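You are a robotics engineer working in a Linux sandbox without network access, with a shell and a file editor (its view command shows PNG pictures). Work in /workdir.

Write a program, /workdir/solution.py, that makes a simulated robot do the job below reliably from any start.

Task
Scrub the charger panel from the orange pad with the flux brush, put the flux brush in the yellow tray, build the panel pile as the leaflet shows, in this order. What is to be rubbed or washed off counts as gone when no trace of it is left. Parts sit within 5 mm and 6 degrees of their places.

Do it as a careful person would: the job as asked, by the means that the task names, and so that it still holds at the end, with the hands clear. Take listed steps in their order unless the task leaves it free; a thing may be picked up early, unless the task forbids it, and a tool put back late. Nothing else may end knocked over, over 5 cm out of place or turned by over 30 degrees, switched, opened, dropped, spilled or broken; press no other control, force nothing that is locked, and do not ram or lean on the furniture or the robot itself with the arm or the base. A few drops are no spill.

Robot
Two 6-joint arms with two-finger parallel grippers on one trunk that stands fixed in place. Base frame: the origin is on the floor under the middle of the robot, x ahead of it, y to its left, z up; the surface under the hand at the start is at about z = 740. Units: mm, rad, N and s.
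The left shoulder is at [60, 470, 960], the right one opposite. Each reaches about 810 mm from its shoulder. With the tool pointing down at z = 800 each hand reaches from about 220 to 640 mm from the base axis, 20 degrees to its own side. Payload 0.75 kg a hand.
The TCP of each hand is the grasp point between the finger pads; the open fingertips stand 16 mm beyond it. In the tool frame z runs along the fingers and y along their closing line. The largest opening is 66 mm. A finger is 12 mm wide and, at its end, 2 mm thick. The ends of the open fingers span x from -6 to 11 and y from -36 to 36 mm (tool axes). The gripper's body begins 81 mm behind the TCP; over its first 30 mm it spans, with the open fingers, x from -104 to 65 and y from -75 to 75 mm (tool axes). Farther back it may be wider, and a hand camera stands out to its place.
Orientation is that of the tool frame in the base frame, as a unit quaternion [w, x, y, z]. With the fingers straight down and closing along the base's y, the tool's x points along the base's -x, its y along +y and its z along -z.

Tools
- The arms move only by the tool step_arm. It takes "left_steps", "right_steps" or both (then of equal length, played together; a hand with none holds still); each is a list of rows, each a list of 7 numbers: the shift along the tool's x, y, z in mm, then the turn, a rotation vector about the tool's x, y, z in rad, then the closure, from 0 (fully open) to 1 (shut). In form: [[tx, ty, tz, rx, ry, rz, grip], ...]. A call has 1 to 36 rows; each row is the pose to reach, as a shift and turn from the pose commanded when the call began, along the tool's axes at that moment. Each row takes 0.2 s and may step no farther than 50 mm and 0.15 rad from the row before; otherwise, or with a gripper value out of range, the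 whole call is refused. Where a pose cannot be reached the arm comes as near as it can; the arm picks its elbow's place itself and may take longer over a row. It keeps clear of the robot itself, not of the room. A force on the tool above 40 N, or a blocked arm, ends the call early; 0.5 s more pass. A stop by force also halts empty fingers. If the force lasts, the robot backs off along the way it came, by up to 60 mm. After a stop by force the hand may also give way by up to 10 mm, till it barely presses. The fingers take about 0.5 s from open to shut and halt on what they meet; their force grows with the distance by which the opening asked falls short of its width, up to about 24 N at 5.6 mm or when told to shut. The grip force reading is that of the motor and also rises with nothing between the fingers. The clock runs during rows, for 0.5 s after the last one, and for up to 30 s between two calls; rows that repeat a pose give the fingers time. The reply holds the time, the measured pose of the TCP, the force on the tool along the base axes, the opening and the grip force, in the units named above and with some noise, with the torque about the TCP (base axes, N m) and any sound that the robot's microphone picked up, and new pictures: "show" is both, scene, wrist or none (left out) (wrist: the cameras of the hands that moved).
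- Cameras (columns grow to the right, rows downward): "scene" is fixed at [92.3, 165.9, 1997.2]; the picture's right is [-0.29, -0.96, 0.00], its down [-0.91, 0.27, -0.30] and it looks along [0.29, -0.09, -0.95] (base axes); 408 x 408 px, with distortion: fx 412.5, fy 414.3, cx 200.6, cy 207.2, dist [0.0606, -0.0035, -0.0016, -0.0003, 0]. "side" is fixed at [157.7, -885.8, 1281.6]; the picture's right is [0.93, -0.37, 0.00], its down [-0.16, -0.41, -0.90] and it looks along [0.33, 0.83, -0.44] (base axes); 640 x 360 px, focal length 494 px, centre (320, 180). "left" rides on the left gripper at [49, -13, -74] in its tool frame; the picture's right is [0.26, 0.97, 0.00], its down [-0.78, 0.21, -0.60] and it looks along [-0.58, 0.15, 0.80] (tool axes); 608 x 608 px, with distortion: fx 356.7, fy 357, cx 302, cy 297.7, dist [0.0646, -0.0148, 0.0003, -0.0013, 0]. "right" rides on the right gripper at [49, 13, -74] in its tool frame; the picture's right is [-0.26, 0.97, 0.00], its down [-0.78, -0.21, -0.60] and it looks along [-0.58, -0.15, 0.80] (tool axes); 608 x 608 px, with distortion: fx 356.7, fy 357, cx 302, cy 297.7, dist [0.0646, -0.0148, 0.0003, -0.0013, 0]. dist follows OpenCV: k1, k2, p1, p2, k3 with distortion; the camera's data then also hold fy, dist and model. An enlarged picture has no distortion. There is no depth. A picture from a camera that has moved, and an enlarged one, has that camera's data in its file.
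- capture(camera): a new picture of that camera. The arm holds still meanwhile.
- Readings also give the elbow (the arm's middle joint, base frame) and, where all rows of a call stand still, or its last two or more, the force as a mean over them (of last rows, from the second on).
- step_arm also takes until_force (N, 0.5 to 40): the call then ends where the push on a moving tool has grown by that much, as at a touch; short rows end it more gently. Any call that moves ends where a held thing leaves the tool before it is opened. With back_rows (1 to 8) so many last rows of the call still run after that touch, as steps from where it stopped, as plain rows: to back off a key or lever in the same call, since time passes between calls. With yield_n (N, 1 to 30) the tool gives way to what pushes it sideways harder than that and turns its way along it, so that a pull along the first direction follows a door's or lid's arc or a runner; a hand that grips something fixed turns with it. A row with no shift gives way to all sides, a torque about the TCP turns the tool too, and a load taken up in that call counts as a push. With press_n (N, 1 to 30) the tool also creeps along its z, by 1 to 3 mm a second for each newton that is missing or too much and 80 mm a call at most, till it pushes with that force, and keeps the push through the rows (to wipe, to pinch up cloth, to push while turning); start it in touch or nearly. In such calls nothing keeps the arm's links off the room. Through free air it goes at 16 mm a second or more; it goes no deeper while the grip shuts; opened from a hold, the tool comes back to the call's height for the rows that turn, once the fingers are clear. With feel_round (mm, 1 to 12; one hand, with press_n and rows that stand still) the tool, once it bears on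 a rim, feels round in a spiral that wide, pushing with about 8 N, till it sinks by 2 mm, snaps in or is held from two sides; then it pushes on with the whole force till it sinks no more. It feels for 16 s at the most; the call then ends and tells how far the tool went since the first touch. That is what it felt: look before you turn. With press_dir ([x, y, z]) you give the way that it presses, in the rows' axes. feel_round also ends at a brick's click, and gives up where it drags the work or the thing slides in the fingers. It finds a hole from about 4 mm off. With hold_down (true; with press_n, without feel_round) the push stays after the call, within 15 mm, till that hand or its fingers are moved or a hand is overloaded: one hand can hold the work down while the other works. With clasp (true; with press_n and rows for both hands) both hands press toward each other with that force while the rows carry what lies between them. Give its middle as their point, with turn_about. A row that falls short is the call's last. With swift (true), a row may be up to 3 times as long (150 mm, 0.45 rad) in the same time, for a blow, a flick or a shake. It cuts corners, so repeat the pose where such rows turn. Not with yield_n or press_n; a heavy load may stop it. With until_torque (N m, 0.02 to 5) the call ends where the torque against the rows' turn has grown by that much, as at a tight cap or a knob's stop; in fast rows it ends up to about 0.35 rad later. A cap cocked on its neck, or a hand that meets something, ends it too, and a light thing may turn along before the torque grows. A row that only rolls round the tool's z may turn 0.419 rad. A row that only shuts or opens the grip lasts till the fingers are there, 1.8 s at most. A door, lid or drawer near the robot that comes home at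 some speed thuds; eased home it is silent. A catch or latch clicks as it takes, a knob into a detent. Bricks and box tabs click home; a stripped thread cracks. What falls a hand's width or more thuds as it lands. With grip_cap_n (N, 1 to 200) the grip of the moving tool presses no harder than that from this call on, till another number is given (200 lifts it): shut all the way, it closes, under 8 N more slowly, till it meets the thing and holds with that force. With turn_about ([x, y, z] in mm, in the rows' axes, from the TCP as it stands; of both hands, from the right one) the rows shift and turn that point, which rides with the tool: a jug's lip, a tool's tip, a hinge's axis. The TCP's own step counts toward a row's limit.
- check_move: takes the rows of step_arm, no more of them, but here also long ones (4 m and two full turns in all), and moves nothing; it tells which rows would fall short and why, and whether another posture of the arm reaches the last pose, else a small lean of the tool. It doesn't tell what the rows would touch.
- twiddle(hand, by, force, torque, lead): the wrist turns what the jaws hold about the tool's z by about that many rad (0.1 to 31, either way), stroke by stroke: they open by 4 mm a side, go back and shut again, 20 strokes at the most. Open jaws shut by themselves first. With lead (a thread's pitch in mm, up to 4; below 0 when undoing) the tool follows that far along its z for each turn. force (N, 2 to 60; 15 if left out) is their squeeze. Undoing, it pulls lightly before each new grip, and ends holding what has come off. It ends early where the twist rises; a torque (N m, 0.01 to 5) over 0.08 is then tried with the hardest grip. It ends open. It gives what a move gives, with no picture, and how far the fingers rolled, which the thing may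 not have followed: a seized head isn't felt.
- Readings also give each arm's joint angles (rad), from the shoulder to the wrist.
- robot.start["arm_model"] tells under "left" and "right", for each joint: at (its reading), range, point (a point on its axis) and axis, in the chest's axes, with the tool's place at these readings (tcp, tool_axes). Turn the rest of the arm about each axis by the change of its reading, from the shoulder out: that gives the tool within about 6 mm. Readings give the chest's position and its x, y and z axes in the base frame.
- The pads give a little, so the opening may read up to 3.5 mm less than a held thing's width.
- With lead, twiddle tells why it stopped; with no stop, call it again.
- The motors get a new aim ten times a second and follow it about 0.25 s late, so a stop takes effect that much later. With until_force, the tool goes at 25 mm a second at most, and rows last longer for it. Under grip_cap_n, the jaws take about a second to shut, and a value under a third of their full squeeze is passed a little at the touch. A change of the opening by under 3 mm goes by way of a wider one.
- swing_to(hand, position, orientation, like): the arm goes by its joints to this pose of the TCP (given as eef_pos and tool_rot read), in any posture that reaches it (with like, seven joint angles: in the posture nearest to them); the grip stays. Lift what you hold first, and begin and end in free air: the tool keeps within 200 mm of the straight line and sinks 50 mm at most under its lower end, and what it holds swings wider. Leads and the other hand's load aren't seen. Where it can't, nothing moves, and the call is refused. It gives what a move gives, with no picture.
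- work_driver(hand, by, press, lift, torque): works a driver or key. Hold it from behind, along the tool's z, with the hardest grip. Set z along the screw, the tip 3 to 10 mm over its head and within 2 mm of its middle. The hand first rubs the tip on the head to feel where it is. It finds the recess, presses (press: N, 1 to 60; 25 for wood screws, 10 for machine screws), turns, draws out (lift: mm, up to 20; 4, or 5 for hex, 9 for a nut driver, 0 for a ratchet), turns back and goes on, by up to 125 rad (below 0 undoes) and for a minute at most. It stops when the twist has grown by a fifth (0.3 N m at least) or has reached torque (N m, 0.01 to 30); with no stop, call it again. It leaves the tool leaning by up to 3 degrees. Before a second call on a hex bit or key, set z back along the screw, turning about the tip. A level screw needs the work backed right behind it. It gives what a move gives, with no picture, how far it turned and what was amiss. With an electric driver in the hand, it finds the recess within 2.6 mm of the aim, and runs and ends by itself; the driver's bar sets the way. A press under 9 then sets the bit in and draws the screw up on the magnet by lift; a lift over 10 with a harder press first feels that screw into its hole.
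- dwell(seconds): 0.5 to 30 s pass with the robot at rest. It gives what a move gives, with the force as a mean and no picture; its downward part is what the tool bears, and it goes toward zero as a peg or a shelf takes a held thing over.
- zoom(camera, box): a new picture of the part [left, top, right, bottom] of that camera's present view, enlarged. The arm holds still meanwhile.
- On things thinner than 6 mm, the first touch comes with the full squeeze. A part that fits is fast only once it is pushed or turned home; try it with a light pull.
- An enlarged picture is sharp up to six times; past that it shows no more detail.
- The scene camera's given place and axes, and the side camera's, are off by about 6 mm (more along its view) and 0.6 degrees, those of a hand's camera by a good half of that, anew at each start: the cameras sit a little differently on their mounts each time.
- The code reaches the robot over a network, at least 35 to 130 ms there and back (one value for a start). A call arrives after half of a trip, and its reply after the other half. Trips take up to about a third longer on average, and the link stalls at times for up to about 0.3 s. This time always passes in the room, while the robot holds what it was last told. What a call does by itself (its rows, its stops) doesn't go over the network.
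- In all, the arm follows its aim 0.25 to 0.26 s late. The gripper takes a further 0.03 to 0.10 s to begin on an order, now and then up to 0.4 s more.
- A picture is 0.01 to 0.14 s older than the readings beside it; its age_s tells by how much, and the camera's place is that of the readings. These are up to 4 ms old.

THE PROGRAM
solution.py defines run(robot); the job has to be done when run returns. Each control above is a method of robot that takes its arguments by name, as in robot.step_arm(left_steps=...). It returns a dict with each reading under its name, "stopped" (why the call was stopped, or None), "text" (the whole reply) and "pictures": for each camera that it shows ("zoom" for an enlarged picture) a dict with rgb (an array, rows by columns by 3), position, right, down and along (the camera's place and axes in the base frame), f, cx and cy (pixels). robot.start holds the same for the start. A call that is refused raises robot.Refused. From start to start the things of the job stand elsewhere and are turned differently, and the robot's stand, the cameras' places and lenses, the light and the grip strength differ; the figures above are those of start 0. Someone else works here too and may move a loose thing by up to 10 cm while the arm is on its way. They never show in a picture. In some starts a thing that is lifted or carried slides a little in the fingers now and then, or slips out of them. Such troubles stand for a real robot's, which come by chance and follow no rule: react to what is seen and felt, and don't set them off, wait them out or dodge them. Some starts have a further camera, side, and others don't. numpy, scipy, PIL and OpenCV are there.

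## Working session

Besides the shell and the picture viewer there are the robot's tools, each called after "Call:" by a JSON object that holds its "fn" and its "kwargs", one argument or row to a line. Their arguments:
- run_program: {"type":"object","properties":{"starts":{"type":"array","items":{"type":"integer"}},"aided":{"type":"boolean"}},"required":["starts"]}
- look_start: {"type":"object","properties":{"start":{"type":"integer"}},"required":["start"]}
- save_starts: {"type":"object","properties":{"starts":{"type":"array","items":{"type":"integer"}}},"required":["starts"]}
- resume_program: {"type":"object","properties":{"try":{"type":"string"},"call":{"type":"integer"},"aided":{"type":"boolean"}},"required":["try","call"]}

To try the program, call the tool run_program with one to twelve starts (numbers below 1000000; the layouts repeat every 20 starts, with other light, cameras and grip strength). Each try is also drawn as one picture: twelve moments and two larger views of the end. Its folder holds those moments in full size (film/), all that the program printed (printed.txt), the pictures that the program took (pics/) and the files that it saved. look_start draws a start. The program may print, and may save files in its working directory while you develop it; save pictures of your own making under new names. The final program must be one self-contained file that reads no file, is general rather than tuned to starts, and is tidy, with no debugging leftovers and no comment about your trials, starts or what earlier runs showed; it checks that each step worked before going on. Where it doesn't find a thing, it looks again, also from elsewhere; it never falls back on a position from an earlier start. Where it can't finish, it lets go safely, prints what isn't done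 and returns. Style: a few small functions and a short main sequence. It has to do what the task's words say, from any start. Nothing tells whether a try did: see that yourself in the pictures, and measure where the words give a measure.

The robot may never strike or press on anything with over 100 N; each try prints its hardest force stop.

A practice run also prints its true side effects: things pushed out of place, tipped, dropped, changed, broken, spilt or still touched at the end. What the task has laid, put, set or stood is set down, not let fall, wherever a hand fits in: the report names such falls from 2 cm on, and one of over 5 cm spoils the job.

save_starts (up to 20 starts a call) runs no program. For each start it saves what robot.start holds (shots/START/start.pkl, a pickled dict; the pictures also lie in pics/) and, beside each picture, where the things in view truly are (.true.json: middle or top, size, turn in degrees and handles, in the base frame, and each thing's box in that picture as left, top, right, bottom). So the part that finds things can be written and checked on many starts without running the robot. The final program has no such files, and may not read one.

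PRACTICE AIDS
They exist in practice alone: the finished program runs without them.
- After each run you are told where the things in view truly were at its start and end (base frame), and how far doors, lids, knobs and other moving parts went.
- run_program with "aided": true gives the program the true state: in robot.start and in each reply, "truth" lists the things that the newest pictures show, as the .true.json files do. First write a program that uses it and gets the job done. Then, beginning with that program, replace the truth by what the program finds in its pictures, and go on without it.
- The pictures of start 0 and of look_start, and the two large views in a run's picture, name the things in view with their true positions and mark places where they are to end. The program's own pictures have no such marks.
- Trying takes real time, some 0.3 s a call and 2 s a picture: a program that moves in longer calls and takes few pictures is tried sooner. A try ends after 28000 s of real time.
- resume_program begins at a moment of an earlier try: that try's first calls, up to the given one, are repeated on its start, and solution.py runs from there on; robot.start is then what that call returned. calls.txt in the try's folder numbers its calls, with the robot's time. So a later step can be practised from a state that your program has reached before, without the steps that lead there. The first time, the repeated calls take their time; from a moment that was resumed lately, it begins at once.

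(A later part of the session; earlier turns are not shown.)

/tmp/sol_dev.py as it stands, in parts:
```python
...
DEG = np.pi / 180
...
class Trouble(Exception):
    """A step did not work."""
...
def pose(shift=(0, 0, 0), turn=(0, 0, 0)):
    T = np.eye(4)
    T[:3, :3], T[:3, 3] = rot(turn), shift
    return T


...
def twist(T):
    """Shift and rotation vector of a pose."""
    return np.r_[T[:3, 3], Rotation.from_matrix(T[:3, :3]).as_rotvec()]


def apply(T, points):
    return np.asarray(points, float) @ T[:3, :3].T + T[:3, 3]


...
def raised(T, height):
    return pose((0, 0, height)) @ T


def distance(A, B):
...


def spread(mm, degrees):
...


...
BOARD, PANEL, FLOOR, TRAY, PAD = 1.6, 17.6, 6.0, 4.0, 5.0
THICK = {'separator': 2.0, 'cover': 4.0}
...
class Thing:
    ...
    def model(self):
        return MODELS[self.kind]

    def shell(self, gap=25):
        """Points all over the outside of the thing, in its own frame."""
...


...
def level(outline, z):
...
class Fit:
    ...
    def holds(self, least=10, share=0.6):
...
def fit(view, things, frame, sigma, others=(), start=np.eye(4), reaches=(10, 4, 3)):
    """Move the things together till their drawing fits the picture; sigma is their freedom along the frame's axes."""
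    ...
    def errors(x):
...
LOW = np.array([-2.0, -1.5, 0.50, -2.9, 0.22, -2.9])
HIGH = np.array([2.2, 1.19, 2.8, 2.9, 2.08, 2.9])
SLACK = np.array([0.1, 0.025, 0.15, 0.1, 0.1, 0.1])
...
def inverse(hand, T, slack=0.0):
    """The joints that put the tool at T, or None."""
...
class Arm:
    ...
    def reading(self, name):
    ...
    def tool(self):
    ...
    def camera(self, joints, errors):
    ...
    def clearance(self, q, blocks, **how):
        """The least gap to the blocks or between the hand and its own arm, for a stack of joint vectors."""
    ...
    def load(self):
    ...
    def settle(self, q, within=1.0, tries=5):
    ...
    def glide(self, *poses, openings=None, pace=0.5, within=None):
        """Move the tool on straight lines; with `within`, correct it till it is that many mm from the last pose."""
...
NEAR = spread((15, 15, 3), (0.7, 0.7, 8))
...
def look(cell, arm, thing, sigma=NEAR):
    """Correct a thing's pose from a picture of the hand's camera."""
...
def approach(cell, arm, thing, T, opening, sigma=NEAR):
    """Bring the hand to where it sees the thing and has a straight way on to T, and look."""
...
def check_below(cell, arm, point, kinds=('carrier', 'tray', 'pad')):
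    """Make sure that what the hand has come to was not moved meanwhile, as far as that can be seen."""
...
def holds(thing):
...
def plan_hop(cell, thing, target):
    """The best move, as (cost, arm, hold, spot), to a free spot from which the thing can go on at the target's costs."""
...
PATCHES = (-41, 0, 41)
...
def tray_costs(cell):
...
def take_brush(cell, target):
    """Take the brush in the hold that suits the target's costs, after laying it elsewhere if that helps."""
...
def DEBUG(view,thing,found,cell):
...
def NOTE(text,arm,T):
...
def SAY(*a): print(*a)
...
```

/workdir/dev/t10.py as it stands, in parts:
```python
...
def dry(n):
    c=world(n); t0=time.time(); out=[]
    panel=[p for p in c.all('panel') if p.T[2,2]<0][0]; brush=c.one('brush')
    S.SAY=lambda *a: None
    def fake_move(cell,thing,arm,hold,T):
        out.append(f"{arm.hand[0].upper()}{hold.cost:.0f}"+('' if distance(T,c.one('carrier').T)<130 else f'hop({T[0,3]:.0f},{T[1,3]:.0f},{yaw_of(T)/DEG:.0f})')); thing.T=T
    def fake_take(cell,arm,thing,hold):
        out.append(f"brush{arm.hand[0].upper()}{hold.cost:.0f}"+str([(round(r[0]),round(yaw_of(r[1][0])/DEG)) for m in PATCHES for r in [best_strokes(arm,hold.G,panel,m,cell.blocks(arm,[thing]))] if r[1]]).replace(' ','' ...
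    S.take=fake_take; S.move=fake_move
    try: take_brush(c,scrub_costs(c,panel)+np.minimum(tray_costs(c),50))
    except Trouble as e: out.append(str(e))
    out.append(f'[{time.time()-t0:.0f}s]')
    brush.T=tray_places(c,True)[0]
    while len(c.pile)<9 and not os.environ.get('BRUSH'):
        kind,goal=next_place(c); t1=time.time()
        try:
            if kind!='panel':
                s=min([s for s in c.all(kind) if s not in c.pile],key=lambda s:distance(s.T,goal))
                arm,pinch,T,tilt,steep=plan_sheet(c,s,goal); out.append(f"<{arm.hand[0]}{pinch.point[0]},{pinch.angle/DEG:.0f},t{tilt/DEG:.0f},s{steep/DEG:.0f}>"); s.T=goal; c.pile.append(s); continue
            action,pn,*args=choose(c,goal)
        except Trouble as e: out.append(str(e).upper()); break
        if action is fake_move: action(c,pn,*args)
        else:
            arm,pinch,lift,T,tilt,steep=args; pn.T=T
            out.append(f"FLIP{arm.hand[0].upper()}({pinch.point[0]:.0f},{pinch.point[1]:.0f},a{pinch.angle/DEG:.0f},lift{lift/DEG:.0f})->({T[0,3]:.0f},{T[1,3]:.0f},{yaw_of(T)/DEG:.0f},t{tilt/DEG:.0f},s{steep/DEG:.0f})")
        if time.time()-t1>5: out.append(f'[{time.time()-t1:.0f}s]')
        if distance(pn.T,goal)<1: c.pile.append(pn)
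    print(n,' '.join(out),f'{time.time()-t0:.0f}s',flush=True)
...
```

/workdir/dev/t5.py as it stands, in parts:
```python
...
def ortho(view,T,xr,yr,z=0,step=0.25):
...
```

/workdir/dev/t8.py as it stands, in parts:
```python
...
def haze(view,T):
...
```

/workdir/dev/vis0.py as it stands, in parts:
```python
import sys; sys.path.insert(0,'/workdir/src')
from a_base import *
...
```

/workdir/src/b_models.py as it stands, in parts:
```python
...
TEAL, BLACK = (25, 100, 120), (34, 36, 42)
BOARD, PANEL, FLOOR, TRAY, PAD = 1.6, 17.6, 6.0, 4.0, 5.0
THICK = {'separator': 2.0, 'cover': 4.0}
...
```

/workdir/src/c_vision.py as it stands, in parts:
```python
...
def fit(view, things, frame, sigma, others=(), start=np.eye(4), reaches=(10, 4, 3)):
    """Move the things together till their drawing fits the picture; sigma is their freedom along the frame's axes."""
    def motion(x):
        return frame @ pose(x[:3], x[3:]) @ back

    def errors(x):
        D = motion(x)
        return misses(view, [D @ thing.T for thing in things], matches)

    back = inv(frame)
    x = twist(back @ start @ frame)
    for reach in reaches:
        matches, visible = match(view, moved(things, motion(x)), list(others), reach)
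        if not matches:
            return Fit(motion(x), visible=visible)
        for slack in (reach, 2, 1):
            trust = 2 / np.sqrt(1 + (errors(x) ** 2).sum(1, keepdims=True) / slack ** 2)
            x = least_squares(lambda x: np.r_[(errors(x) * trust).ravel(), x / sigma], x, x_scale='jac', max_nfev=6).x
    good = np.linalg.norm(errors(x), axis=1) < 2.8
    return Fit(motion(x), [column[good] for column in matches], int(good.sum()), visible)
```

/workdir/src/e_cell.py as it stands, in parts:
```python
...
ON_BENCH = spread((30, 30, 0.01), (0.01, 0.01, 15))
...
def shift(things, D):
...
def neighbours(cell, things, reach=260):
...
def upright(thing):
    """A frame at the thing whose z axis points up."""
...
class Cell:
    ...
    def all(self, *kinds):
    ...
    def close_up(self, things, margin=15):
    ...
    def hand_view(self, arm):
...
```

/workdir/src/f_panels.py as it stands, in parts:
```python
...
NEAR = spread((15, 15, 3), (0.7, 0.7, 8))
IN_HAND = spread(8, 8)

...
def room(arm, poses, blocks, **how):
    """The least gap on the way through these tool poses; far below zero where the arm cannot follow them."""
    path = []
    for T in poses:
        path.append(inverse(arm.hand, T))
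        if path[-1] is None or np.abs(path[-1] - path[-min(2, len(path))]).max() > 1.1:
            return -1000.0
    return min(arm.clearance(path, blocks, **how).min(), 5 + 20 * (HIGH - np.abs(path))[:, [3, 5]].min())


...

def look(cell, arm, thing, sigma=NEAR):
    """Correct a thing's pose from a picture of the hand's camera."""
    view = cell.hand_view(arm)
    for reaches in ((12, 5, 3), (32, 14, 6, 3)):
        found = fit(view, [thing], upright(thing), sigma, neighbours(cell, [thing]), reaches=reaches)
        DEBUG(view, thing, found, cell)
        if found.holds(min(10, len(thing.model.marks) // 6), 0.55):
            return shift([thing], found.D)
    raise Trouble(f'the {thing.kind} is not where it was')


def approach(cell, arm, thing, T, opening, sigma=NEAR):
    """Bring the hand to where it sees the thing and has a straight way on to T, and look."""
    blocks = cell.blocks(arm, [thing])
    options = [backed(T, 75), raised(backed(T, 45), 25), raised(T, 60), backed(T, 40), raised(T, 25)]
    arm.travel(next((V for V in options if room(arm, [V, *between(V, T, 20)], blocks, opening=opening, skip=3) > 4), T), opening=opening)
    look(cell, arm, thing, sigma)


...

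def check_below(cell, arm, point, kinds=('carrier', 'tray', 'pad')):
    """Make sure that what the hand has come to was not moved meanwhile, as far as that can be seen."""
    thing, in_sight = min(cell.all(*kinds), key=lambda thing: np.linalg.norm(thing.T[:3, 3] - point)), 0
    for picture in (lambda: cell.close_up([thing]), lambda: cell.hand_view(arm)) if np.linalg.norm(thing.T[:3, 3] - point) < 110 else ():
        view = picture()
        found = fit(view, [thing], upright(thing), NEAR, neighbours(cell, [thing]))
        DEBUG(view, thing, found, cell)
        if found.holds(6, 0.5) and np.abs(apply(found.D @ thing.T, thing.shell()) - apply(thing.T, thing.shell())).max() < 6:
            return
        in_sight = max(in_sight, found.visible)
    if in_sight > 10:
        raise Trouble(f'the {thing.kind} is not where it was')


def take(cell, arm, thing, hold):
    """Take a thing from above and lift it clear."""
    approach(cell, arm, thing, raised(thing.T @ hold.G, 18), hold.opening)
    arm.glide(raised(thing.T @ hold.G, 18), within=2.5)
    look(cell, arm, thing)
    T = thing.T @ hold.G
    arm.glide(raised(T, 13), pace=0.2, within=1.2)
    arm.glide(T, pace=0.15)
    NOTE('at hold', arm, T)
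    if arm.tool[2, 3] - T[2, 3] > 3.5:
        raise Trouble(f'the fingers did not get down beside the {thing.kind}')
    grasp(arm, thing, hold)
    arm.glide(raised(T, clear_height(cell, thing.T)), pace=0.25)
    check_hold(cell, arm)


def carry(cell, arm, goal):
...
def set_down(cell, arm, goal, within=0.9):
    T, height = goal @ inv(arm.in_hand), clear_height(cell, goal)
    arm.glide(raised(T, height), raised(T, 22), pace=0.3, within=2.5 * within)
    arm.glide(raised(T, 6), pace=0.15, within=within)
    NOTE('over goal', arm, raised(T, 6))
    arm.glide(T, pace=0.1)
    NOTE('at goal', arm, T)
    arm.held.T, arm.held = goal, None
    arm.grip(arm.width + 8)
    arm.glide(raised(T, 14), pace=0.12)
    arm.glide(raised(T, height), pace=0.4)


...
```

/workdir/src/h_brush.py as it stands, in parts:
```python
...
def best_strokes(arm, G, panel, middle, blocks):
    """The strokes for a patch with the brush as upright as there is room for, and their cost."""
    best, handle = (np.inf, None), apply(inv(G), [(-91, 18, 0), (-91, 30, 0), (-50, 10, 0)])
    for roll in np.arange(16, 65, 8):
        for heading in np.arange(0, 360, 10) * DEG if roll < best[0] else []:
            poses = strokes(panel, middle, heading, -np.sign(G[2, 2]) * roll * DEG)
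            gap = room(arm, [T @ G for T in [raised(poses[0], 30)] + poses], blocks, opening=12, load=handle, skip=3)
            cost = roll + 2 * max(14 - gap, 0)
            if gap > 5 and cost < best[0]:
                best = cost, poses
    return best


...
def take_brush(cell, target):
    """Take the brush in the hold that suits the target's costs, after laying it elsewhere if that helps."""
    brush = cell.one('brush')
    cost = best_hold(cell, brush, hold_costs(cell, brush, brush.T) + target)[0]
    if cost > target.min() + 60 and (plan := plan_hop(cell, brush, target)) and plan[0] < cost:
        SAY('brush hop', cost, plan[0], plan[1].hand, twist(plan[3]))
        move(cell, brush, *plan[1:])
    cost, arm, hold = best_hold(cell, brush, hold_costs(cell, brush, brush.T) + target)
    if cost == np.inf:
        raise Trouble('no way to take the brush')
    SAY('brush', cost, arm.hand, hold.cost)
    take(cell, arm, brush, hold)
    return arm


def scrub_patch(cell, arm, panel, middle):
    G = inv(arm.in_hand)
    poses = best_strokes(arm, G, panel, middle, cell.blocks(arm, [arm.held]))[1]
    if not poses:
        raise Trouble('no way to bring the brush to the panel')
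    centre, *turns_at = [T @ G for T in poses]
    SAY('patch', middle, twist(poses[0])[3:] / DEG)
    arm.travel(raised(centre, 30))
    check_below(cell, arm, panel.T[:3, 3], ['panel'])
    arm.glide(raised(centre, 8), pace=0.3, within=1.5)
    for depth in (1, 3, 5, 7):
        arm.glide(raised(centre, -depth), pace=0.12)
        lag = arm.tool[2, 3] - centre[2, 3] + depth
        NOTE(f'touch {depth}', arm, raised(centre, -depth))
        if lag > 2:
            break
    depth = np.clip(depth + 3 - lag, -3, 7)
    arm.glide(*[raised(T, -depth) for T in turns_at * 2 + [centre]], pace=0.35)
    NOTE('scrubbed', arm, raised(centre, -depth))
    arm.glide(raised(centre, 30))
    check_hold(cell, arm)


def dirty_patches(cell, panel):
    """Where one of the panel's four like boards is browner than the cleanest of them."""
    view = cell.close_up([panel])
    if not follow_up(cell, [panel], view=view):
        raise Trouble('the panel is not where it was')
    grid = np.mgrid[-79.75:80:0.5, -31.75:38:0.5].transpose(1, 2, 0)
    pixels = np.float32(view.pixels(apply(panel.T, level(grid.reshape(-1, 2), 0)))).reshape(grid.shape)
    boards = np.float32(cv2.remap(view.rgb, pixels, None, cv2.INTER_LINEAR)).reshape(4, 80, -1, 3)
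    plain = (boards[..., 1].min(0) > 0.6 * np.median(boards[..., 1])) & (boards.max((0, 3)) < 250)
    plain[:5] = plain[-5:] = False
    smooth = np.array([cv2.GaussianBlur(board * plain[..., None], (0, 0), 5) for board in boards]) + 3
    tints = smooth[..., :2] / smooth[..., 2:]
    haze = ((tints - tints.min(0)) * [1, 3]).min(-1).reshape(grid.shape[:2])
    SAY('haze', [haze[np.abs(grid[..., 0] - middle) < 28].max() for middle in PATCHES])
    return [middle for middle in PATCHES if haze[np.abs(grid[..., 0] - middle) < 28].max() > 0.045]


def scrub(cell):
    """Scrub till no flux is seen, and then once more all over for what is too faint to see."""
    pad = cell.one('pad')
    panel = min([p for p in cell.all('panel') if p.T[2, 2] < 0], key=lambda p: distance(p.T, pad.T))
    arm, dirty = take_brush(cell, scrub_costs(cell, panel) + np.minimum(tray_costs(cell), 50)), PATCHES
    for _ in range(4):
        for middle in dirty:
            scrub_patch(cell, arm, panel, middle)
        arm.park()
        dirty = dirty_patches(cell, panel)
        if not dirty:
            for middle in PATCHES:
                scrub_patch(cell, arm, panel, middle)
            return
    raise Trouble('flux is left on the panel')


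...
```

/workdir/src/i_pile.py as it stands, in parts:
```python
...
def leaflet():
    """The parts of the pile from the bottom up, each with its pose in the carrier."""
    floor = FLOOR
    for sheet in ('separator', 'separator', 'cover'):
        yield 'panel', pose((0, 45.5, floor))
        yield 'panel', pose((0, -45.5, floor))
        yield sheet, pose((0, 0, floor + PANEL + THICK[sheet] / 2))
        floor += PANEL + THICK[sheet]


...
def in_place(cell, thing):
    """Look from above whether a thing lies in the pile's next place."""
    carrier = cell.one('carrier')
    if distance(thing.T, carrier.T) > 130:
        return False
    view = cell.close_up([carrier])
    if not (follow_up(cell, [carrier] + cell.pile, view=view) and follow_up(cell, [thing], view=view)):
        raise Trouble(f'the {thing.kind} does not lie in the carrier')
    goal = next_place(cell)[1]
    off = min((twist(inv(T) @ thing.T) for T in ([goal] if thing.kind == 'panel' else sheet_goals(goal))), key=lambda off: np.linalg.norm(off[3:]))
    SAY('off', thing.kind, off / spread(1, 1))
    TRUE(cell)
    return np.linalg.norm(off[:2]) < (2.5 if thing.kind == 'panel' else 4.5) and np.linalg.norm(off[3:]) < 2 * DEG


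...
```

```bash
cd /workdir; sed -n '/step 1 /,$p' runs/023_start2/printed.txt | grep -v '^look.*\(holder\|tray\|pad\|panel\|carrier\)' | cut -c1-200; python - <<'EOF'
import pickle,numpy as np
np.set_printoptions(precision=2,suppress=True,linewidth=150)
for r in ('022_start0','023_start2'):
    s=pickle.load(open(f'runs/{r}/state1.pkl','rb'))
    print(s['plain']['scene_error']*([1]*3+[57.3]*3))
    for a in s['arms']: print(a['errors']*([57.3]*6+[1]*3+[57.3]*3), a['bias']*1000,a['band']*1000)
    print([(k,T[:3,3].round(1).tolist()) for k,T in s['things']])
EOF
python mont.py /tmp/m.png 2 608 runs/023_start2/look012.jpg runs/023_start2/look013.jpg
```

```text
===== step 1 t=106.3 calls=45 cpu=31 wall=15:13:27
brush 73.59616093610286 right 1.7453292519943295
look 12 brush 22/22 [ 1.1  1.  -2.6 -0.4  0.4 -0.5]
look 13 brush 15/22 [ 1.5  1.1 -1.9  0.3  0.   0.2]
at hold t=131 off [ 0.9  0.5  2.5  0.2 -0.   0.3] F [-0.8, -0.7, 17.7]
width 10.9
patch -41 [41.41 34.75 74.52]
touch 1 t=145 off [-0.5  1.   3.2  0.6 -0.   0.2] F [-7.6, -9.5, 7.0]
scrubbed t=159 off [-0.8  0.3  0.9  0.2  0.1 -0. ] F [11.4, 12.4, -6.6]
patch 0 [28.23 23.69 77.48]
touch 1 t=165 off [ 0.3 -0.6 -0.  -0.1 -0.1  0.1] F [-6.1, -8.8, 4.4]
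touch 3 t=166 off [ 1.2  1.9  1.7  0.6 -0.3 -0.2] F [0.5, -0.1, 3.4]
touch 5 t=166 off [ 1.1  0.6  2.6  0.4 -0.4  0. ] F [-6.2, -8.5, 3.7]
scrubbed t=181 off [ 1.1 -0.2  1.8  0.3 -0.1 -0.3] F [11.6, 14.5, -4.8]
patch 41 [20.39 20.39 88.31]
touch 1 t=186 off [-0.  -1.5 -1.  -0.4  0.2 -0.1] F [-1.2, -3.7, 3.7]
touch 3 t=187 off [-0.1 -0.9 -2.3 -0.   0.1 -0.3] F [3.0, 3.8, 1.9]
touch 5 t=188 off [-1.  -0.2  0.2  0.1  0.   0. ] F [-9.4, -16.7, 1.3]
touch 7 t=189 off [ 0.  -0.7  1.4  0.1  0.   0.3] F [-10.3, -15.7, 3.5]
scrubbed t=204 off [-1.   0.2 -1.6 -0.1 -0.   0.1] F [13.0, 21.8, -5.2]
haze [np.float64(0.04282897710800171), np.float64(0.05701535940170288), np.float64(0.2233278751373291)]
patch 0 [28.23 23.69 77.48]
touch 1 t=217 off [-0.2 -0.3 -1.2 -0.   0.2 -0.1] F [-7.1, -10.9, 3.5]
touch 3 t=218 off [ 0.6  0.4 -0.5  0.4 -0.2  0.3] F [-3.0, -4.6, 3.3]
touch 5 t=219 off [ 0.3 -0.  -0.   0.2 -0.1  0.2] F [-2.5, -3.0, 2.9]
touch 7 t=220 off [ 1.   1.6  0.7  0.3 -0.   0. ] F [-8.5, -12.4, 5.0]
scrubbed t=234 off [-1.   0.7 -0.2  0.2  0.  -0.2] F [10.2, 15.5, -6.6]
patch 41 [20.39 20.39 88.31]
Trouble: the panel is not where it was.
over goal t=260 off [ 0.6  1.2  1.2  0.1 -0.  -0.2] F [0.0, -0.9, -9.2]
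at goal t=262 off [ 0.1  1.2  1.1  0.3 -0.1 -0.3] F [1.0, 2.4, 5.0]
brush 70.94015315825966 right 1.7453292519943295
look 32 brush 25/25 [ 7.2 -3.8  1.2 -0.4  0.1 -2.8]
look 33 brush 17/22 [ 1.9  0.8 -3.   0.5 -0.2 -0.2]
at hold t=293 off [-0.4  0.4  4.1  0.3 -0.  -0.2] F [-2.5, -3.5, 24.2]
Trouble: the fingers did not get down beside the brush.
look 44 brush 44/44 [-3.6 -3.6 -0.   0.  -0.   0.1]
brush 58.59237189290639 right 1.7453292519943295
look 45 brush 22/22 [ 1.5  3.   2.4 -0.3  0.1 -0. ]
look 46 brush 16/22 [ 1.4 -0.3 -2.   0.6 -0.3  0.4]
at hold t=329 off [-0.5 -0.1  4.1  0.2  0.2 -0.7] F [-9.3, -11.0, 27.9]
Trouble: the fingers did not get down beside the brush.
look 57 brush 44/44 [-2.9 -2.6 -0.   0.  -0.  -0.3]
brush 59.26763284648257 right 1.7453292519943295
look 58 brush 22/22 [ 2.3  2.8  1.4 -0.4  0.2  0. ]
look 59 brush 16/20 [ 2.1  2.1 -3.1  0.6  0.1 -0.6]
at hold t=366 off [-0.  -0.5  5.7  0.  -0.1 -0.5] F [-9.9, -14.4, 31.0]
Trouble: the fingers did not get down beside the brush.
Trouble: the right arm stopped: stopped in row 1 (right hand): the force on the tool passed its limit at 41 N (the readings are from after the stop); the commanded pose is now the measured one.
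look 70 brush 44/44 [-4.1 -5.1 -0.   0.  -0.   0.6]
Not done: scrubbing the panel; putting the brush in the tray; laying part 1 of the pile (panel); laying part 2 of the pile (panel); laying part 3 of the pile (separator); laying part 4 of the pile (pa
[-5.47  6.46  8.07  0.64 -0.13 -0.42]
[-0.81 -0.12 -0.03  1.2   0.53 -3.66 -4.36  1.54  2.1   0.21 -0.29 -0.09] [0. 0. 0. 0. 0. 0.] [ 2.  13.   6.   3.5  4.   3. ]
[-0.27  0.58 -0.76  1.57 -1.31 -1.31  0.38 -0.65 -3.2  -0.1   0.3   0.15] [0. 0. 0. 0. 0. 0.] [ 2.  13.   6.   3.5  4.   3. ]
[('carrier', [577.6, 37.9, 740.0]), ('tray', [592.7, -378.4, 740.0]), ('pad', [392.5, 39.5, 740.0]), ('panel', [391.7, 39.6, 762.6]), ('panel', [510.0, 248.6, 740.0]), ('panel', [376.0, 247.7, 740.0]), ('panel', [648.1, 264.9, 740.0]), ('panel', [613.6, -188.2, 740.0]), ('panel', [482.7, -182.1, 740.0]), ('brush', [375.7, -240.1, 747.0]), ('holder', [588.7, 425.3, 740.0]), ('separator', [586.3, 382.7, 838.0]), ('separator', [587.4, 422.5, 838.0]), ('cover', [588.7, 465.3, 838.0]), ('leaflet', [812.3, -64.5, 872.0])]
[ 8.39 -7.1   1.37  0.53 -0.17  0.7 ]
[-0.48 -0.09  0.22  2.49 -1.18  0.99  0.53 -0.74  1.98  0.29  0.26  0.14] [0. 0. 0. 0. 0. 0.] [ 2.  13.   6.   3.5  4.   3. ]
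[-0.35  0.21 -0.23 -0.02  0.79 -3.47  5.07  4.48 -4.95  0.01  0.01 -0.06] [0. 0. 0. 0. 0. 0.] [ 2.  13.   6.   3.5  4.   3. ]
[('carrier', [480.1, 89.8, 740.0]), ('tray', [493.7, -339.4, 740.0]), ('pad', [286.7, 66.7, 740.0]), ('panel', [286.3, 66.6, 762.6]), ('panel', [276.5, 303.4, 740.0]), ('panel', [566.9, 314.5, 740.0]), ('panel', [390.0, -159.5, 740.0]), ('panel', [420.1, 318.8, 740.0]), ('panel', [563.1, -170.8, 740.0]), ('brush', [250.2, -195.2, 747.0]), ('holder', [546.6, 486.8, 740.0]), ('separator', [549.5, 443.2, 838.0]), ('separator', [546.1, 483.4, 838.0]), ('cover', [542.5, 526.6, 838.0]), ('leaflet', [723.6, 116.6, 872.0])]
```

View /tmp/m.png

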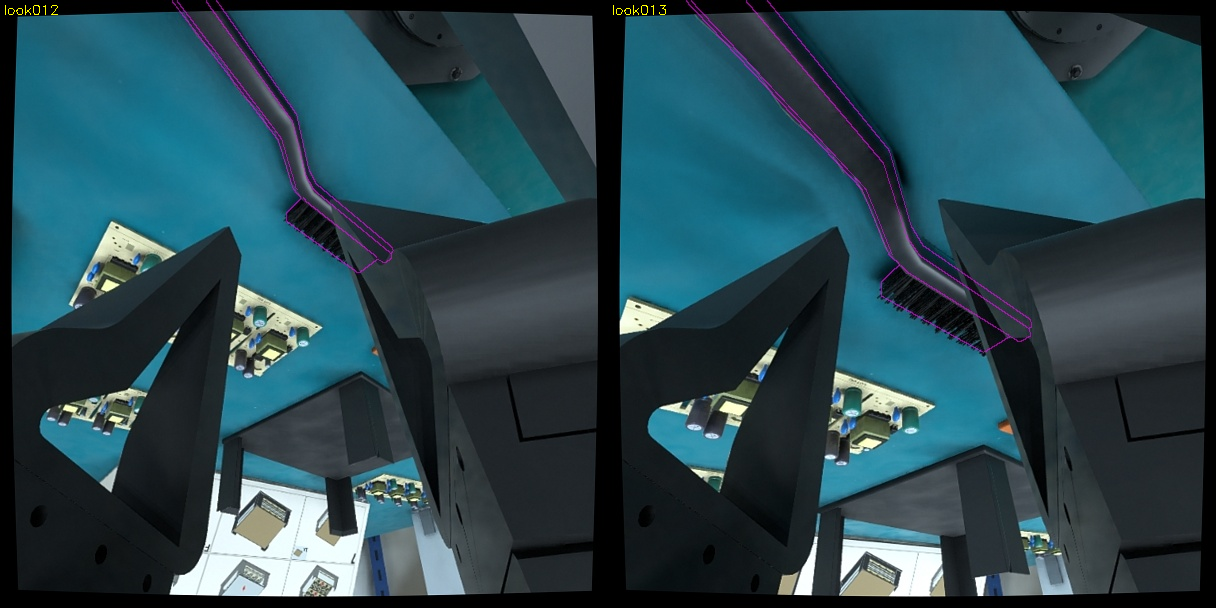

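```bash
cd /workdir; sed -n '/step 1 /,/over goal/p' runs/023_start2/printed.txt | grep  '^look.*panel\|patch\|haze\|Trouble' | cut -c1-200; cat dev/t5.py | head -40; cat dev/dirt.py; grep -n 'look.*panel .*/8[0-9]' runs/022_start0/printed.txt
```

```text
patch -41 [41.41 34.75 74.52]
look 14 panel 46/73 [ 0.4  0.1 -2.9  0.3  1.  -0.2]
patch 0 [28.23 23.69 77.48]
look 15 panel 29/45 [ 0.5  0.2 -2.  -0.3  0.6 -0.1]
patch 41 [20.39 20.39 88.31]
look 16 panel 18/26 [ 1.1  0.5 -5.4  0.3  0.5 -0.3]
look 17 panel 8/16 [ 2.2  1.  -3.6 -0.3  0.5  0.1]
look 18 panel 55/75 [-0.2  0.1 -0.  -0.   0.  -0.4]
haze [np.float64(0.04282897710800171), np.float64(0.05701535940170288), np.float64(0.2233278751373291)]
patch 0 [28.23 23.69 77.48]
look 19 panel 27/47 [ 0.8  0.1 -2.6 -0.1  0.2  0.2]
patch 41 [20.39 20.39 88.31]
look 20 panel 17/26 [ 1.2  0.4 -5.7  0.4  0.2  0.1]
look 21 panel 6/14 [ 1.9  0.2 -1.5 -0.5 -0.1 -0.5]
Trouble: the panel is not where it was.
look 26 panel 56/75 [ 0.   0.  -0.  -0.   0.   0.1]
look 27 panel 91/91 [-0.1  0.  -0.  -0.   0.   0. ]
look 28 panel 91/91 [-0.  0. -0. -0. -0.  0.]
look 29 panel 91/91 [-0.   0.1  0.   0.   0.  -0. ]
look 30 panel 91/91 [ 0.  0. -0. -0.  0. -0.]
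look 31 panel 91/91 [ 0.1 -0.   0.   0.  -0.  -0.1]
from fake import *
def load(f):
    rgb,K,C,hidden,kind,T,others=pickle.load(open(f,'rb')); return View(rgb,K,C,hidden),Thing(kind,T),[Thing(*o) for o in others]
def ortho(view,T,xr,yr,z=0,step=0.25):
    xs,ys=np.meshgrid(np.arange(*xr,step),np.arange(yr[1],yr[0],-step))
    px=view.pixels(apply(T,np.dstack([xs,ys,np.full_like(xs,z)]).reshape(-1,3))).reshape(*xs.shape,2).astype(np.float32)
    return cv2.remap(view.rgb,px,None,cv2.INTER_CUBIC)
if __name__=='__main__':
    ims=[]
    for k in (1,2):
        v,t,o=load(f'../runs/015_start0/look00{k}.pkl')
        f=fit(v,[t],upright(t),NEAR,reaches=(12,5,3)); T=f.D@t.T
        im=ortho(v,T,(-100,100),(-40,40),0,0.2); im=(255*(im/255)**0.55).astype(np.uint8)
        for x in range(-100,100,10): cv2.line(im,(int((x+100)*5),0),(int((x+100)*5),8 if x else 20),(255,0,0),1)
        for y in range(-40,40,10): cv2.line(im,(0,int((40-y)*5)),(8 if y else 20,int((40-y)*5)),(255,0,0),1)
        for m in t.model.marks: cv2.circle(im,(int((m[0]+100)*5),int((40-m[1])*5)),2,(255,0,255),-1)
        ims.append(im); print(apply(inv(T),v.C[:3,3]))
    cv2.imwrite('/tmp/m.png',np.vstack(ims)[...,::-1])
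from t5 import *
def panel_ortho(f,step=0.4):
    rgb,K,C,hidden,T=pickle.load(open(f,'rb')); v=View(rgb,K,C,hidden); t=Thing('panel',T)
    r=fit(v,[t],upright(t),ON_BENCH,reaches=(16,6,3)); T=r.D@T
    return ortho(v,T,(-82,82),(-45,45),0,step)
def hue(im):
    b=cv2.GaussianBlur(np.float32(im),(0,0),3); return np.log((b[...,0]+20)/(b[...,2]+20))
if __name__=='__main__':
    ims=[panel_ortho(f) for f in sys.argv[1:]]; h0=hue(ims[0]); rows=[]
    for im in ims:
        h=hue(im); d=h-h0; d-=np.median(d[:,20:80])
        rows.append(np.hstack([im,np.dstack([np.clip((h+1.0)*220,0,255).astype(np.uint8)]*3),np.dstack([np.clip(128+d*400,0,255).astype(np.uint8)]*3)]))
    cv2.imwrite('/tmp/m.png',np.vstack(rows)[...,::-1])
34:look 18 panel 58/83 [-0.   0.1 -0.   0.   0.   1. ]
78:look 34 panel 88/89 [ 0.6 -1.2  2.  -0.1  0.1 -0.1]
137:look 61 panel 57/83 [ 0.   0.1 -0.   0.   0.   0.1]
186:look 84 panel 35/84 [ 0. -0.  0.  0.  0.  0.]
187:look 85 panel 35/84 [ 0. -0.  0.  0.  0.  0.]
242:look 109 panel 89/89 [-0.2  0.   0.4 -0.1 -0.1 -0.1]
```

```bash
cd /workdir/dev; cat > t14.py <<'EOF'
from t5 import *
def haze_of(view,T):
    grid = np.mgrid[-79.75:80:0.5, -31.75:38:0.5].transpose(1, 2, 0)
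    pixels = np.float32(view.pixels(apply(T, level(grid.reshape(-1, 2), 0)))).reshape(grid.shape)
    boards = np.float32(cv2.remap(view.rgb, pixels, None, cv2.INTER_LINEAR)).reshape(4, 80, -1, 3)
    plain = (boards[..., 1].min(0) > 0.6 * np.median(boards[..., 1])) & (boards.max((0, 3)) < 250)
    plain[:5] = plain[-5:] = False
    smooth = np.array([cv2.GaussianBlur(board * plain[..., None], (0, 0), 5) for board in boards]) + 3
    tints = smooth[..., :2] / smooth[..., 2:]
    return ((tints - tints.min(0)) * [1, 3]).min(-1).reshape(grid.shape[:2])
if __name__=='__main__':
    rows=[]
    for f in sys.argv[1:]:
        v,t,o=load(f); r=fit(v,[t],upright(t),ON_BENCH,reaches=(8,4,3)); T=r.D@t.T
        h=haze_of(v,T); print(f,r.good,r.visible,h.max().round(3),np.array(np.unravel_index(h.argmax(),h.shape))/2-[80,32])
        im=ortho(v,T,(-80,80),(-43,43),0,0.3); hh=np.zeros((172,320),np.uint8); hh[10:150]=np.clip(h.T[::-1]*2000,0,255)
        rows.append(np.hstack([im,np.dstack([cv2.resize(hh,im.shape[1::-1])]*3)]))
    cv2.imwrite('/tmp/m.png',np.vstack(rows)[...,::-1])
EOF
python t14.py ../runs/022_start0/look0{18,61}.pkl ../runs/023_start2/look0{18,26}.pkl; cd ..; python mont.py /tmp/n.png 4 400 runs/022_start0/look0{80,81,82,84}.jpg
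```

```text
../runs/022_start0/look018.pkl 57 81 0.042 [-40.5 -32. ]
../runs/022_start0/look061.pkl 56 81 0.041 [-70.5  37.5]
../runs/023_start2/look018.pkl 54 74 0.223 [ 42. -10.]
../runs/023_start2/look026.pkl 53 74 0.215 [ 40.5 -10.5]
```

View /tmp/m.png

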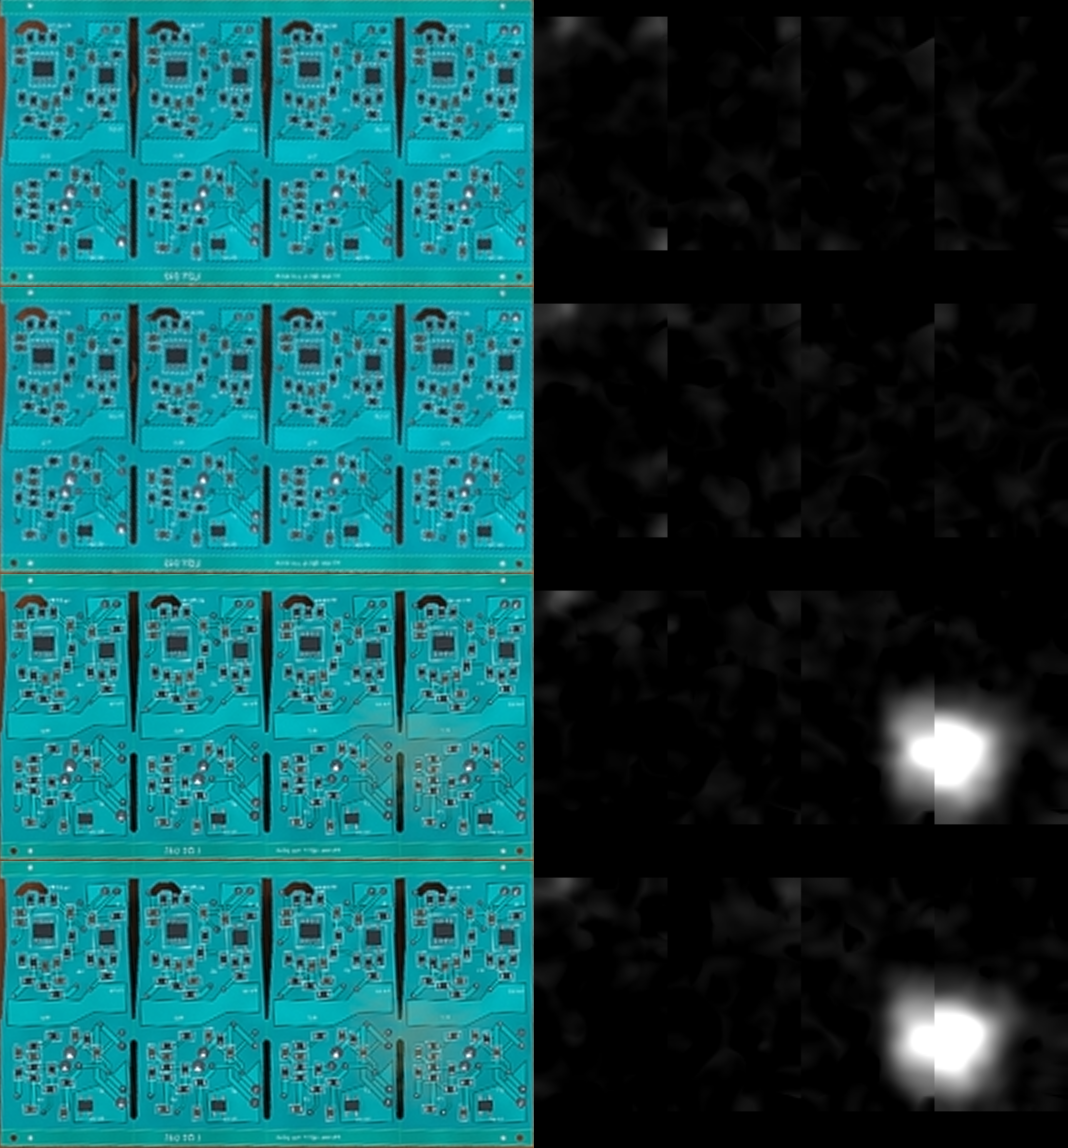

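View /tmp/n.png

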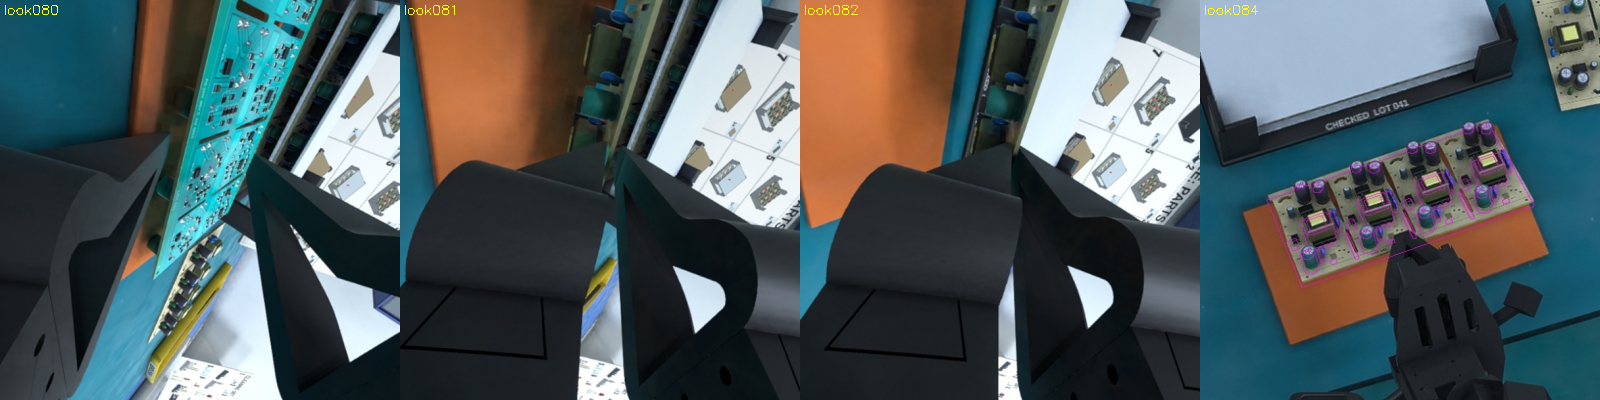

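```bash
cd /workdir; cat > dev/ed.py <<'EOF'
import os
os.chdir('/workdir/src')
F={k[0]:k for k in os.listdir('.') if k.endswith('.py')}
def sub(k, old, new):
    path=F.get(k,k); s=open(path).read(); assert s.count(old)==1, (path, old, s.count(old)); open(path,'w').write(s.replace(old,new))
def cut(k, start, end, new):
    path=F.get(k,k); s=open(path).read(); i=s.index(start); j=s.index(end,i+1) if end else len(s); open(path,'w').write(s[:i]+new+s[j:])
EOF
cd dev; python - <<'EOF'
from ed import *
sub('c',"            x = least_squares(lambda x: np.r_[(errors(x) * trust).ravel(), x / sigma], x, x_scale='jac', max_nfev=6).x\n",
"""            at, *beside = [np.r_[(errors(y) * trust).ravel(), y / sigma] for y in x + np.eye(7, 6, -1) * 1e-5]
            x = x - np.linalg.lstsq((beside - at).T / 1e-5, at, rcond=None)[0]
""")
sub('c',"for slack in (reach, 2, 1):","for slack in (reach, reach / 2, 2, 1, 1):")
sub('b',"BOARD, PANEL, FLOOR, TRAY, PAD = 1.6, 17.6, 6.0, 4.0, 5.0","BOARD, PANEL, LAYER, FLOOR, TRAY, PAD = 1.6, 17.6, 18.2, 6.0, 4.0, 5.0")
sub('i',"floor + PANEL + THICK[sheet] / 2))\n        floor += PANEL + THICK[sheet]","floor + LAYER + THICK[sheet] / 2))\n        floor += LAYER + THICK[sheet]")
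sub('i',"pose((0, 45.5, floor))","pose((0, 45, floor))")
sub('i',"pose((0, -45.5, floor))","pose((0, -45, floor))")
sub('i',"< (2.5 if thing.kind == 'panel' else 4.5) and","< (3.3 if thing.kind == 'panel' else 4.5) and")
sub('f',"    return min(arm.clearance(path, blocks, **how).min(), 5 + 20 * (HIGH - np.abs(path))[:, [3, 5]].min())",
"    spare = np.minimum(path - LOW, HIGH - path) * [20, 80, 32, 20, 60, 20]\n    return min(arm.clearance(path, blocks, **how).min(), 5 + spare.min())")
cut('f','def look','def approach','''def look(cell, arm, thing, sigma=None):
    """Correct a thing's pose from a picture of the hand's camera."""
    view, sigma = cell.hand_view(arm), (SLENDER if thing.kind == 'brush' else NEAR) if sigma is None else sigma
    for reaches in ((12, 5, 3), (32, 14, 6, 3)):
        found = fit(view, [thing], upright(thing), sigma, neighbours(cell, [thing]), reaches=reaches)
        DEBUG(view, thing, found, cell)
        if found.holds(min(10, len(thing.model.marks) // 6), 0.55):
            return shift([thing], found.D)
    raise Trouble(f'the {thing.kind} is not where it was')


''')
sub('f',"IN_HAND = spread(8, 8)","SLENDER = spread((15, 15, 0.3), (0.2, 0.2, 8))\nIN_HAND = spread(8, 8)")
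sub('f',"def approach(cell, arm, thing, T, opening, sigma=NEAR):","def approach(cell, arm, thing, T, opening):")
sub('f',"opening=opening)\n    look(cell, arm, thing, sigma)","opening=opening)\n    look(cell, arm, thing)")
cut('f','def check_below','def take','''def check_below(cell, arm, point, kinds=('carrier', 'tray', 'pad')):
    """Make sure that what the hand has come to was not moved meanwhile, as far as that can be seen."""
    thing, in_sight = min(cell.all(*kinds), key=lambda thing: np.linalg.norm(thing.T[:3, 3] - point)), 0
    if np.linalg.norm(thing.T[:3, 3] - point) > 110:
        return
    for picture, sigma in ((lambda: cell.close_up([thing]), ON_BENCH), (lambda: cell.hand_view(arm), NEAR)):
        view = picture()
        found = fit(view, [thing], upright(thing), sigma, neighbours(cell, [thing]))
        DEBUG(view, thing, found, cell)
        if found.holds(5, 0.45) and np.abs(apply(found.D @ thing.T, thing.shell()) - apply(thing.T, thing.shell()))[:, :2].max() < 6:
            return
        in_sight = max(in_sight, found.visible)
    if in_sight > 10:
        raise Trouble(f'the {thing.kind} is not where it was')


def land(arm, T):
    """Go the last bit down to T: once more if friction holds the hand back, and easing off if it bears on something."""
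    arm.glide(T, pace=0.12)
    NOTE('landed', arm, T)
    lag, push = arm.tool[2, 3] - T[2, 3], arm.reading('force')[2]
    if lag > 1 and push > 13:
        arm.glide(raised(T, lag + 0.5), pace=0.12)
    elif lag > 2 and push < 8:
        arm.settle(inverse(arm.hand, T, SLACK), 2, 1)
    NOTE('   then', arm, T)
    return arm.tool[2, 3] - T[2, 3]


''')
sub('f','''    arm.glide(T, pace=0.15)
    NOTE('at hold', arm, T)
    if arm.tool[2, 3] - T[2, 3] > 3.5:
''','''    if land(arm, T) > 7:
''')
sub('f','''    arm.glide(T, pace=0.1)
    NOTE('at goal', arm, T)
''','''    land(arm, T)
''')
sub('h',"cost = roll + 2 * max(14 - gap, 0)","cost = roll + max(roll - 32, 0) + 2 * max(12 - gap, 0)")
sub('h',"if roll < best[0] else []","if roll + max(roll - 32, 0) < best[0] else []")
sub('h',"cost > target.min() + 60 and (plan := plan_hop(cell, brush, target)) and plan[0] < cost:","cost > target.min() + 25 and (plan := plan_hop(cell, brush, target)) and plan[0] + 10 < cost:")
sub('h',"np.minimum(tray_costs(cell), 50)","np.minimum(tray_costs(cell), 20)")
sub('h','''    for depth in (1, 3, 5, 7):''','''    for depth in range(1, 12, 2):''')
sub('h','''            break
    depth = np.clip(depth + 3 - lag, -3, 7)
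''','''            break
    else:
        raise Trouble('the bristles do not reach the panel')
    depth = max(depth + 3 - lag, -3)
''')
sub('h','''    haze = ((tints - tints.min(0)) * [1, 3]).min(-1).reshape(grid.shape[:2])
''','''    haze = (((tints - tints.min(0)) * [1, 3]).min(-1) * (cv2.GaussianBlur(np.float32(plain), (0, 0), 5) > 0.4)).reshape(grid.shape[:2])[:, 4:-6]
    along = grid[:, 0, 0]
''')
sub('h',"SAY('haze', [haze[np.abs(grid[..., 0] - middle) < 28].max() for middle in PATCHES])","SAY('haze', np.array([haze[np.abs(along - middle) < 28].max() for middle in PATCHES]) * 100)")
sub('h',"haze[np.abs(grid[..., 0] - middle) < 28].max() > 0.045]","haze[np.abs(along - middle) < 28].max() > 0.05]")
sub('h',"    for _ in range(4):\n        for middle in dirty","    for _ in range(2):\n        for middle in dirty")
sub('/workdir/dev/t10.py',"np.minimum(tray_costs(c),50)","np.minimum(tray_costs(c),20)")
sub('/workdir/dev/t10.py',"    out.append(f'[{time.time()-t0:.0f}s]')\n","""    if 'brushL' in out[-1]:
        try: take_brush(c,tray_costs(c))
        except Trouble as e: out.append(str(e))
    out.append(f'[{time.time()-t0:.0f}s]')
""")
EOF
cat > t15.py <<'EOF'
from t5 import *
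import glob,re,time
run=sys.argv[1]; lines={int(l.split()[1]):l.strip() for l in open(f'../runs/{run}/printed.txt') if l.startswith('look ')}
for k in map(int,sys.argv[2:]):
    v,t,o=load(f'../runs/{run}/look{k:03d}.pkl'); o=[u for u in o if distance(u.T,t.T)<260 and u.kind!='leaflet']; scene=v.C[2,3]>1500; t0=time.time()
    if scene and t.T[2,3]>800: f=fit(v,[t],t.T,spread((12,12,0.4),(0.3,0.3,6)),o,reaches=(16,6,3))
    else: f=fit(v,[t],upright(t),ON_BENCH if scene else SLENDER if t.kind=='brush' else NEAR,o,reaches=(12,5,3))
    T=f.D@t.T; print(lines[k],'| now',f.good,f.visible,np.r_[T[:3,3]-t.T[:3,3],twist(f.D)[3:]/DEG].round(1),round(time.time()-t0,1))
EOF
grep 'look.*separ' ../runs/022_start0/printed.txt; python t15.py 022_start0 12 13 14 15 23 24 27 28 84 137;  python t15.py 023_start2 12 13 16 17 20 21 32 33 58 59; export OMP_NUM_THREADS=1 OPENBLAS_NUM_THREADS=1; (python t10.py 2 4 5 17 19 15 13 14 16 0 > /tmp/b.txt 2>&1 &) ; (python t10.py 1 3 6 7 8 9 10 11 12 18 > /tmp/c.txt 2>&1 &)
```

```text
look 41 separator 8/8 [-0.5 -0.6 -0.   0.1  0.   0.6]
look 43 separator 31/31 [-0.  0. -0.  0.  0. -0.]
look 46 separator 32/32 [-0.4 -0.8 -0.  -0.  -0.   0.3]
look 72 separator 8/8 [-0.3 -1.3 -0.   0.   0.   0.1]
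look 74 separator 30/31 [-0. -0. -0.  0.  0.  0.]
look 77 separator 32/32 [ 0.1 -0.8 -0.   0.  -0.  -0. ]
look 12 brush 25/25 [-0.2  0.6 -0.5 -0.5  0.3  1. ] | now 25 25 [-0.4  0.1 -0.1 -0.1  0.1  1.3] 0.3
look 13 brush 14/23 [ 0.7 -0.4 -0.3 -0.1  0.2  0.6] | now 14 23 [ 0.6 -0.4  0.  -0.   0.   0.6] 0.3
look 14 panel 53/73 [ 1.  -0.5 -4.9  0.7  0.7  0.9] | now 49 72 [-0.3  0.  -0.   0.   0.   0.8] 0.3
look 15 panel 13/20 [ 1.1  0.5  0.7 -0.1  1.5  0.8] | now 14 22 [1.1 0.1 1.  0.  1.6 0.8] 0.3
look 23 tray 21/21 [ 3.5 -3.5 -7.8  1.9  0.8 -0.2] | now 20 21 [ 0.4 -0.4 -0.   0.   0.  -0. ] 0.2
look 24 tray 8/8 [ 5.1 -0.5 -0.5  0.   0.1  0.4] | now 8 8 [ 5.1 -0.5 -0.5  0.   0.1  0.4] 0.2
look 27 panel 75/76 [ 0.3 -1.9  1.4 -0.2 -0.1 -0.4] | now 76 76 [ 0.4 -1.9  1.4 -0.2 -0.1 -0.4] 0.4
look 28 panel 37/43 [-0.7  0.9 -0.5 -0.2  0.3 -0.1] | now 38 43 [-0.7  0.9 -0.5 -0.2  0.3 -0.1] 0.3
look 84 panel 35/84 [ 0. -0.  0.  0.  0.  0.] | now 73 84 [ 3.7 -1.5 -2.4  0.4  0.1  0.1] 0.3
look 137 carrier 15/15 [-1.5  0.6  5.  -0.5 -0.2  0. ] | now 14 14 [ 0.   0.5  0.  -0.   0.   0.2] 0.2
look 12 brush 22/22 [ 1.1  1.  -2.6 -0.4  0.4 -0.5] | now 22 22 [ 0.1 -0.3 -0.1 -0.   0.1 -0. ] 0.2
look 13 brush 15/22 [ 1.5  1.1 -1.9  0.3  0.   0.2] | now 15 22 [ 0.4  0.2  0.   0.  -0.   0.4] 0.2
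look 16 panel 18/26 [ 1.1  0.5 -5.4  0.3  0.5 -0.3] | now 17 25 [ 0.6  0.  -0.  -0.   0.  -0.2] 0.2
look 17 panel 8/16 [ 2.2  1.  -3.6 -0.3  0.5  0.1] | now 8 16 [ 2.2  0.9 -3.5 -0.3  0.5  0. ] 0.3
look 20 panel 17/26 [ 1.2  0.4 -5.7  0.4  0.2  0.1] | now 16 26 [ 0.6  0.  -0.   0.   0.   0.2] 0.2
look 21 panel 6/14 [ 1.9  0.2 -1.5 -0.5 -0.1 -0.5] | now 6 13 [ 1.9  0.2 -1.4 -0.4 -0.  -0.5] 0.3
look 32 brush 25/25 [ 7.2 -3.8  1.2 -0.4  0.1 -2.8] | now 25 25 [ 7.6 -3.4  0.  -0.  -0.  -2.8] 0.2
look 33 brush 17/22 [ 1.9  0.8 -3.   0.5 -0.2 -0.2] | now 14 20 [ 0.1 -0.6 -0.2  0.1 -0.   0. ] 0.2
look 58 brush 22/22 [ 2.3  2.8  1.4 -0.4  0.2  0. ] | now 22 22 [ 2.8  3.4  0.  -0.  -0.  -0.2] 0.2
look 59 brush 16/20 [ 2.1  2.1 -3.1  0.6  0.1 -0.6] | now 15 20 [ 0.3  0.4 -0.2  0.1  0.  -0. ] 0.2
```

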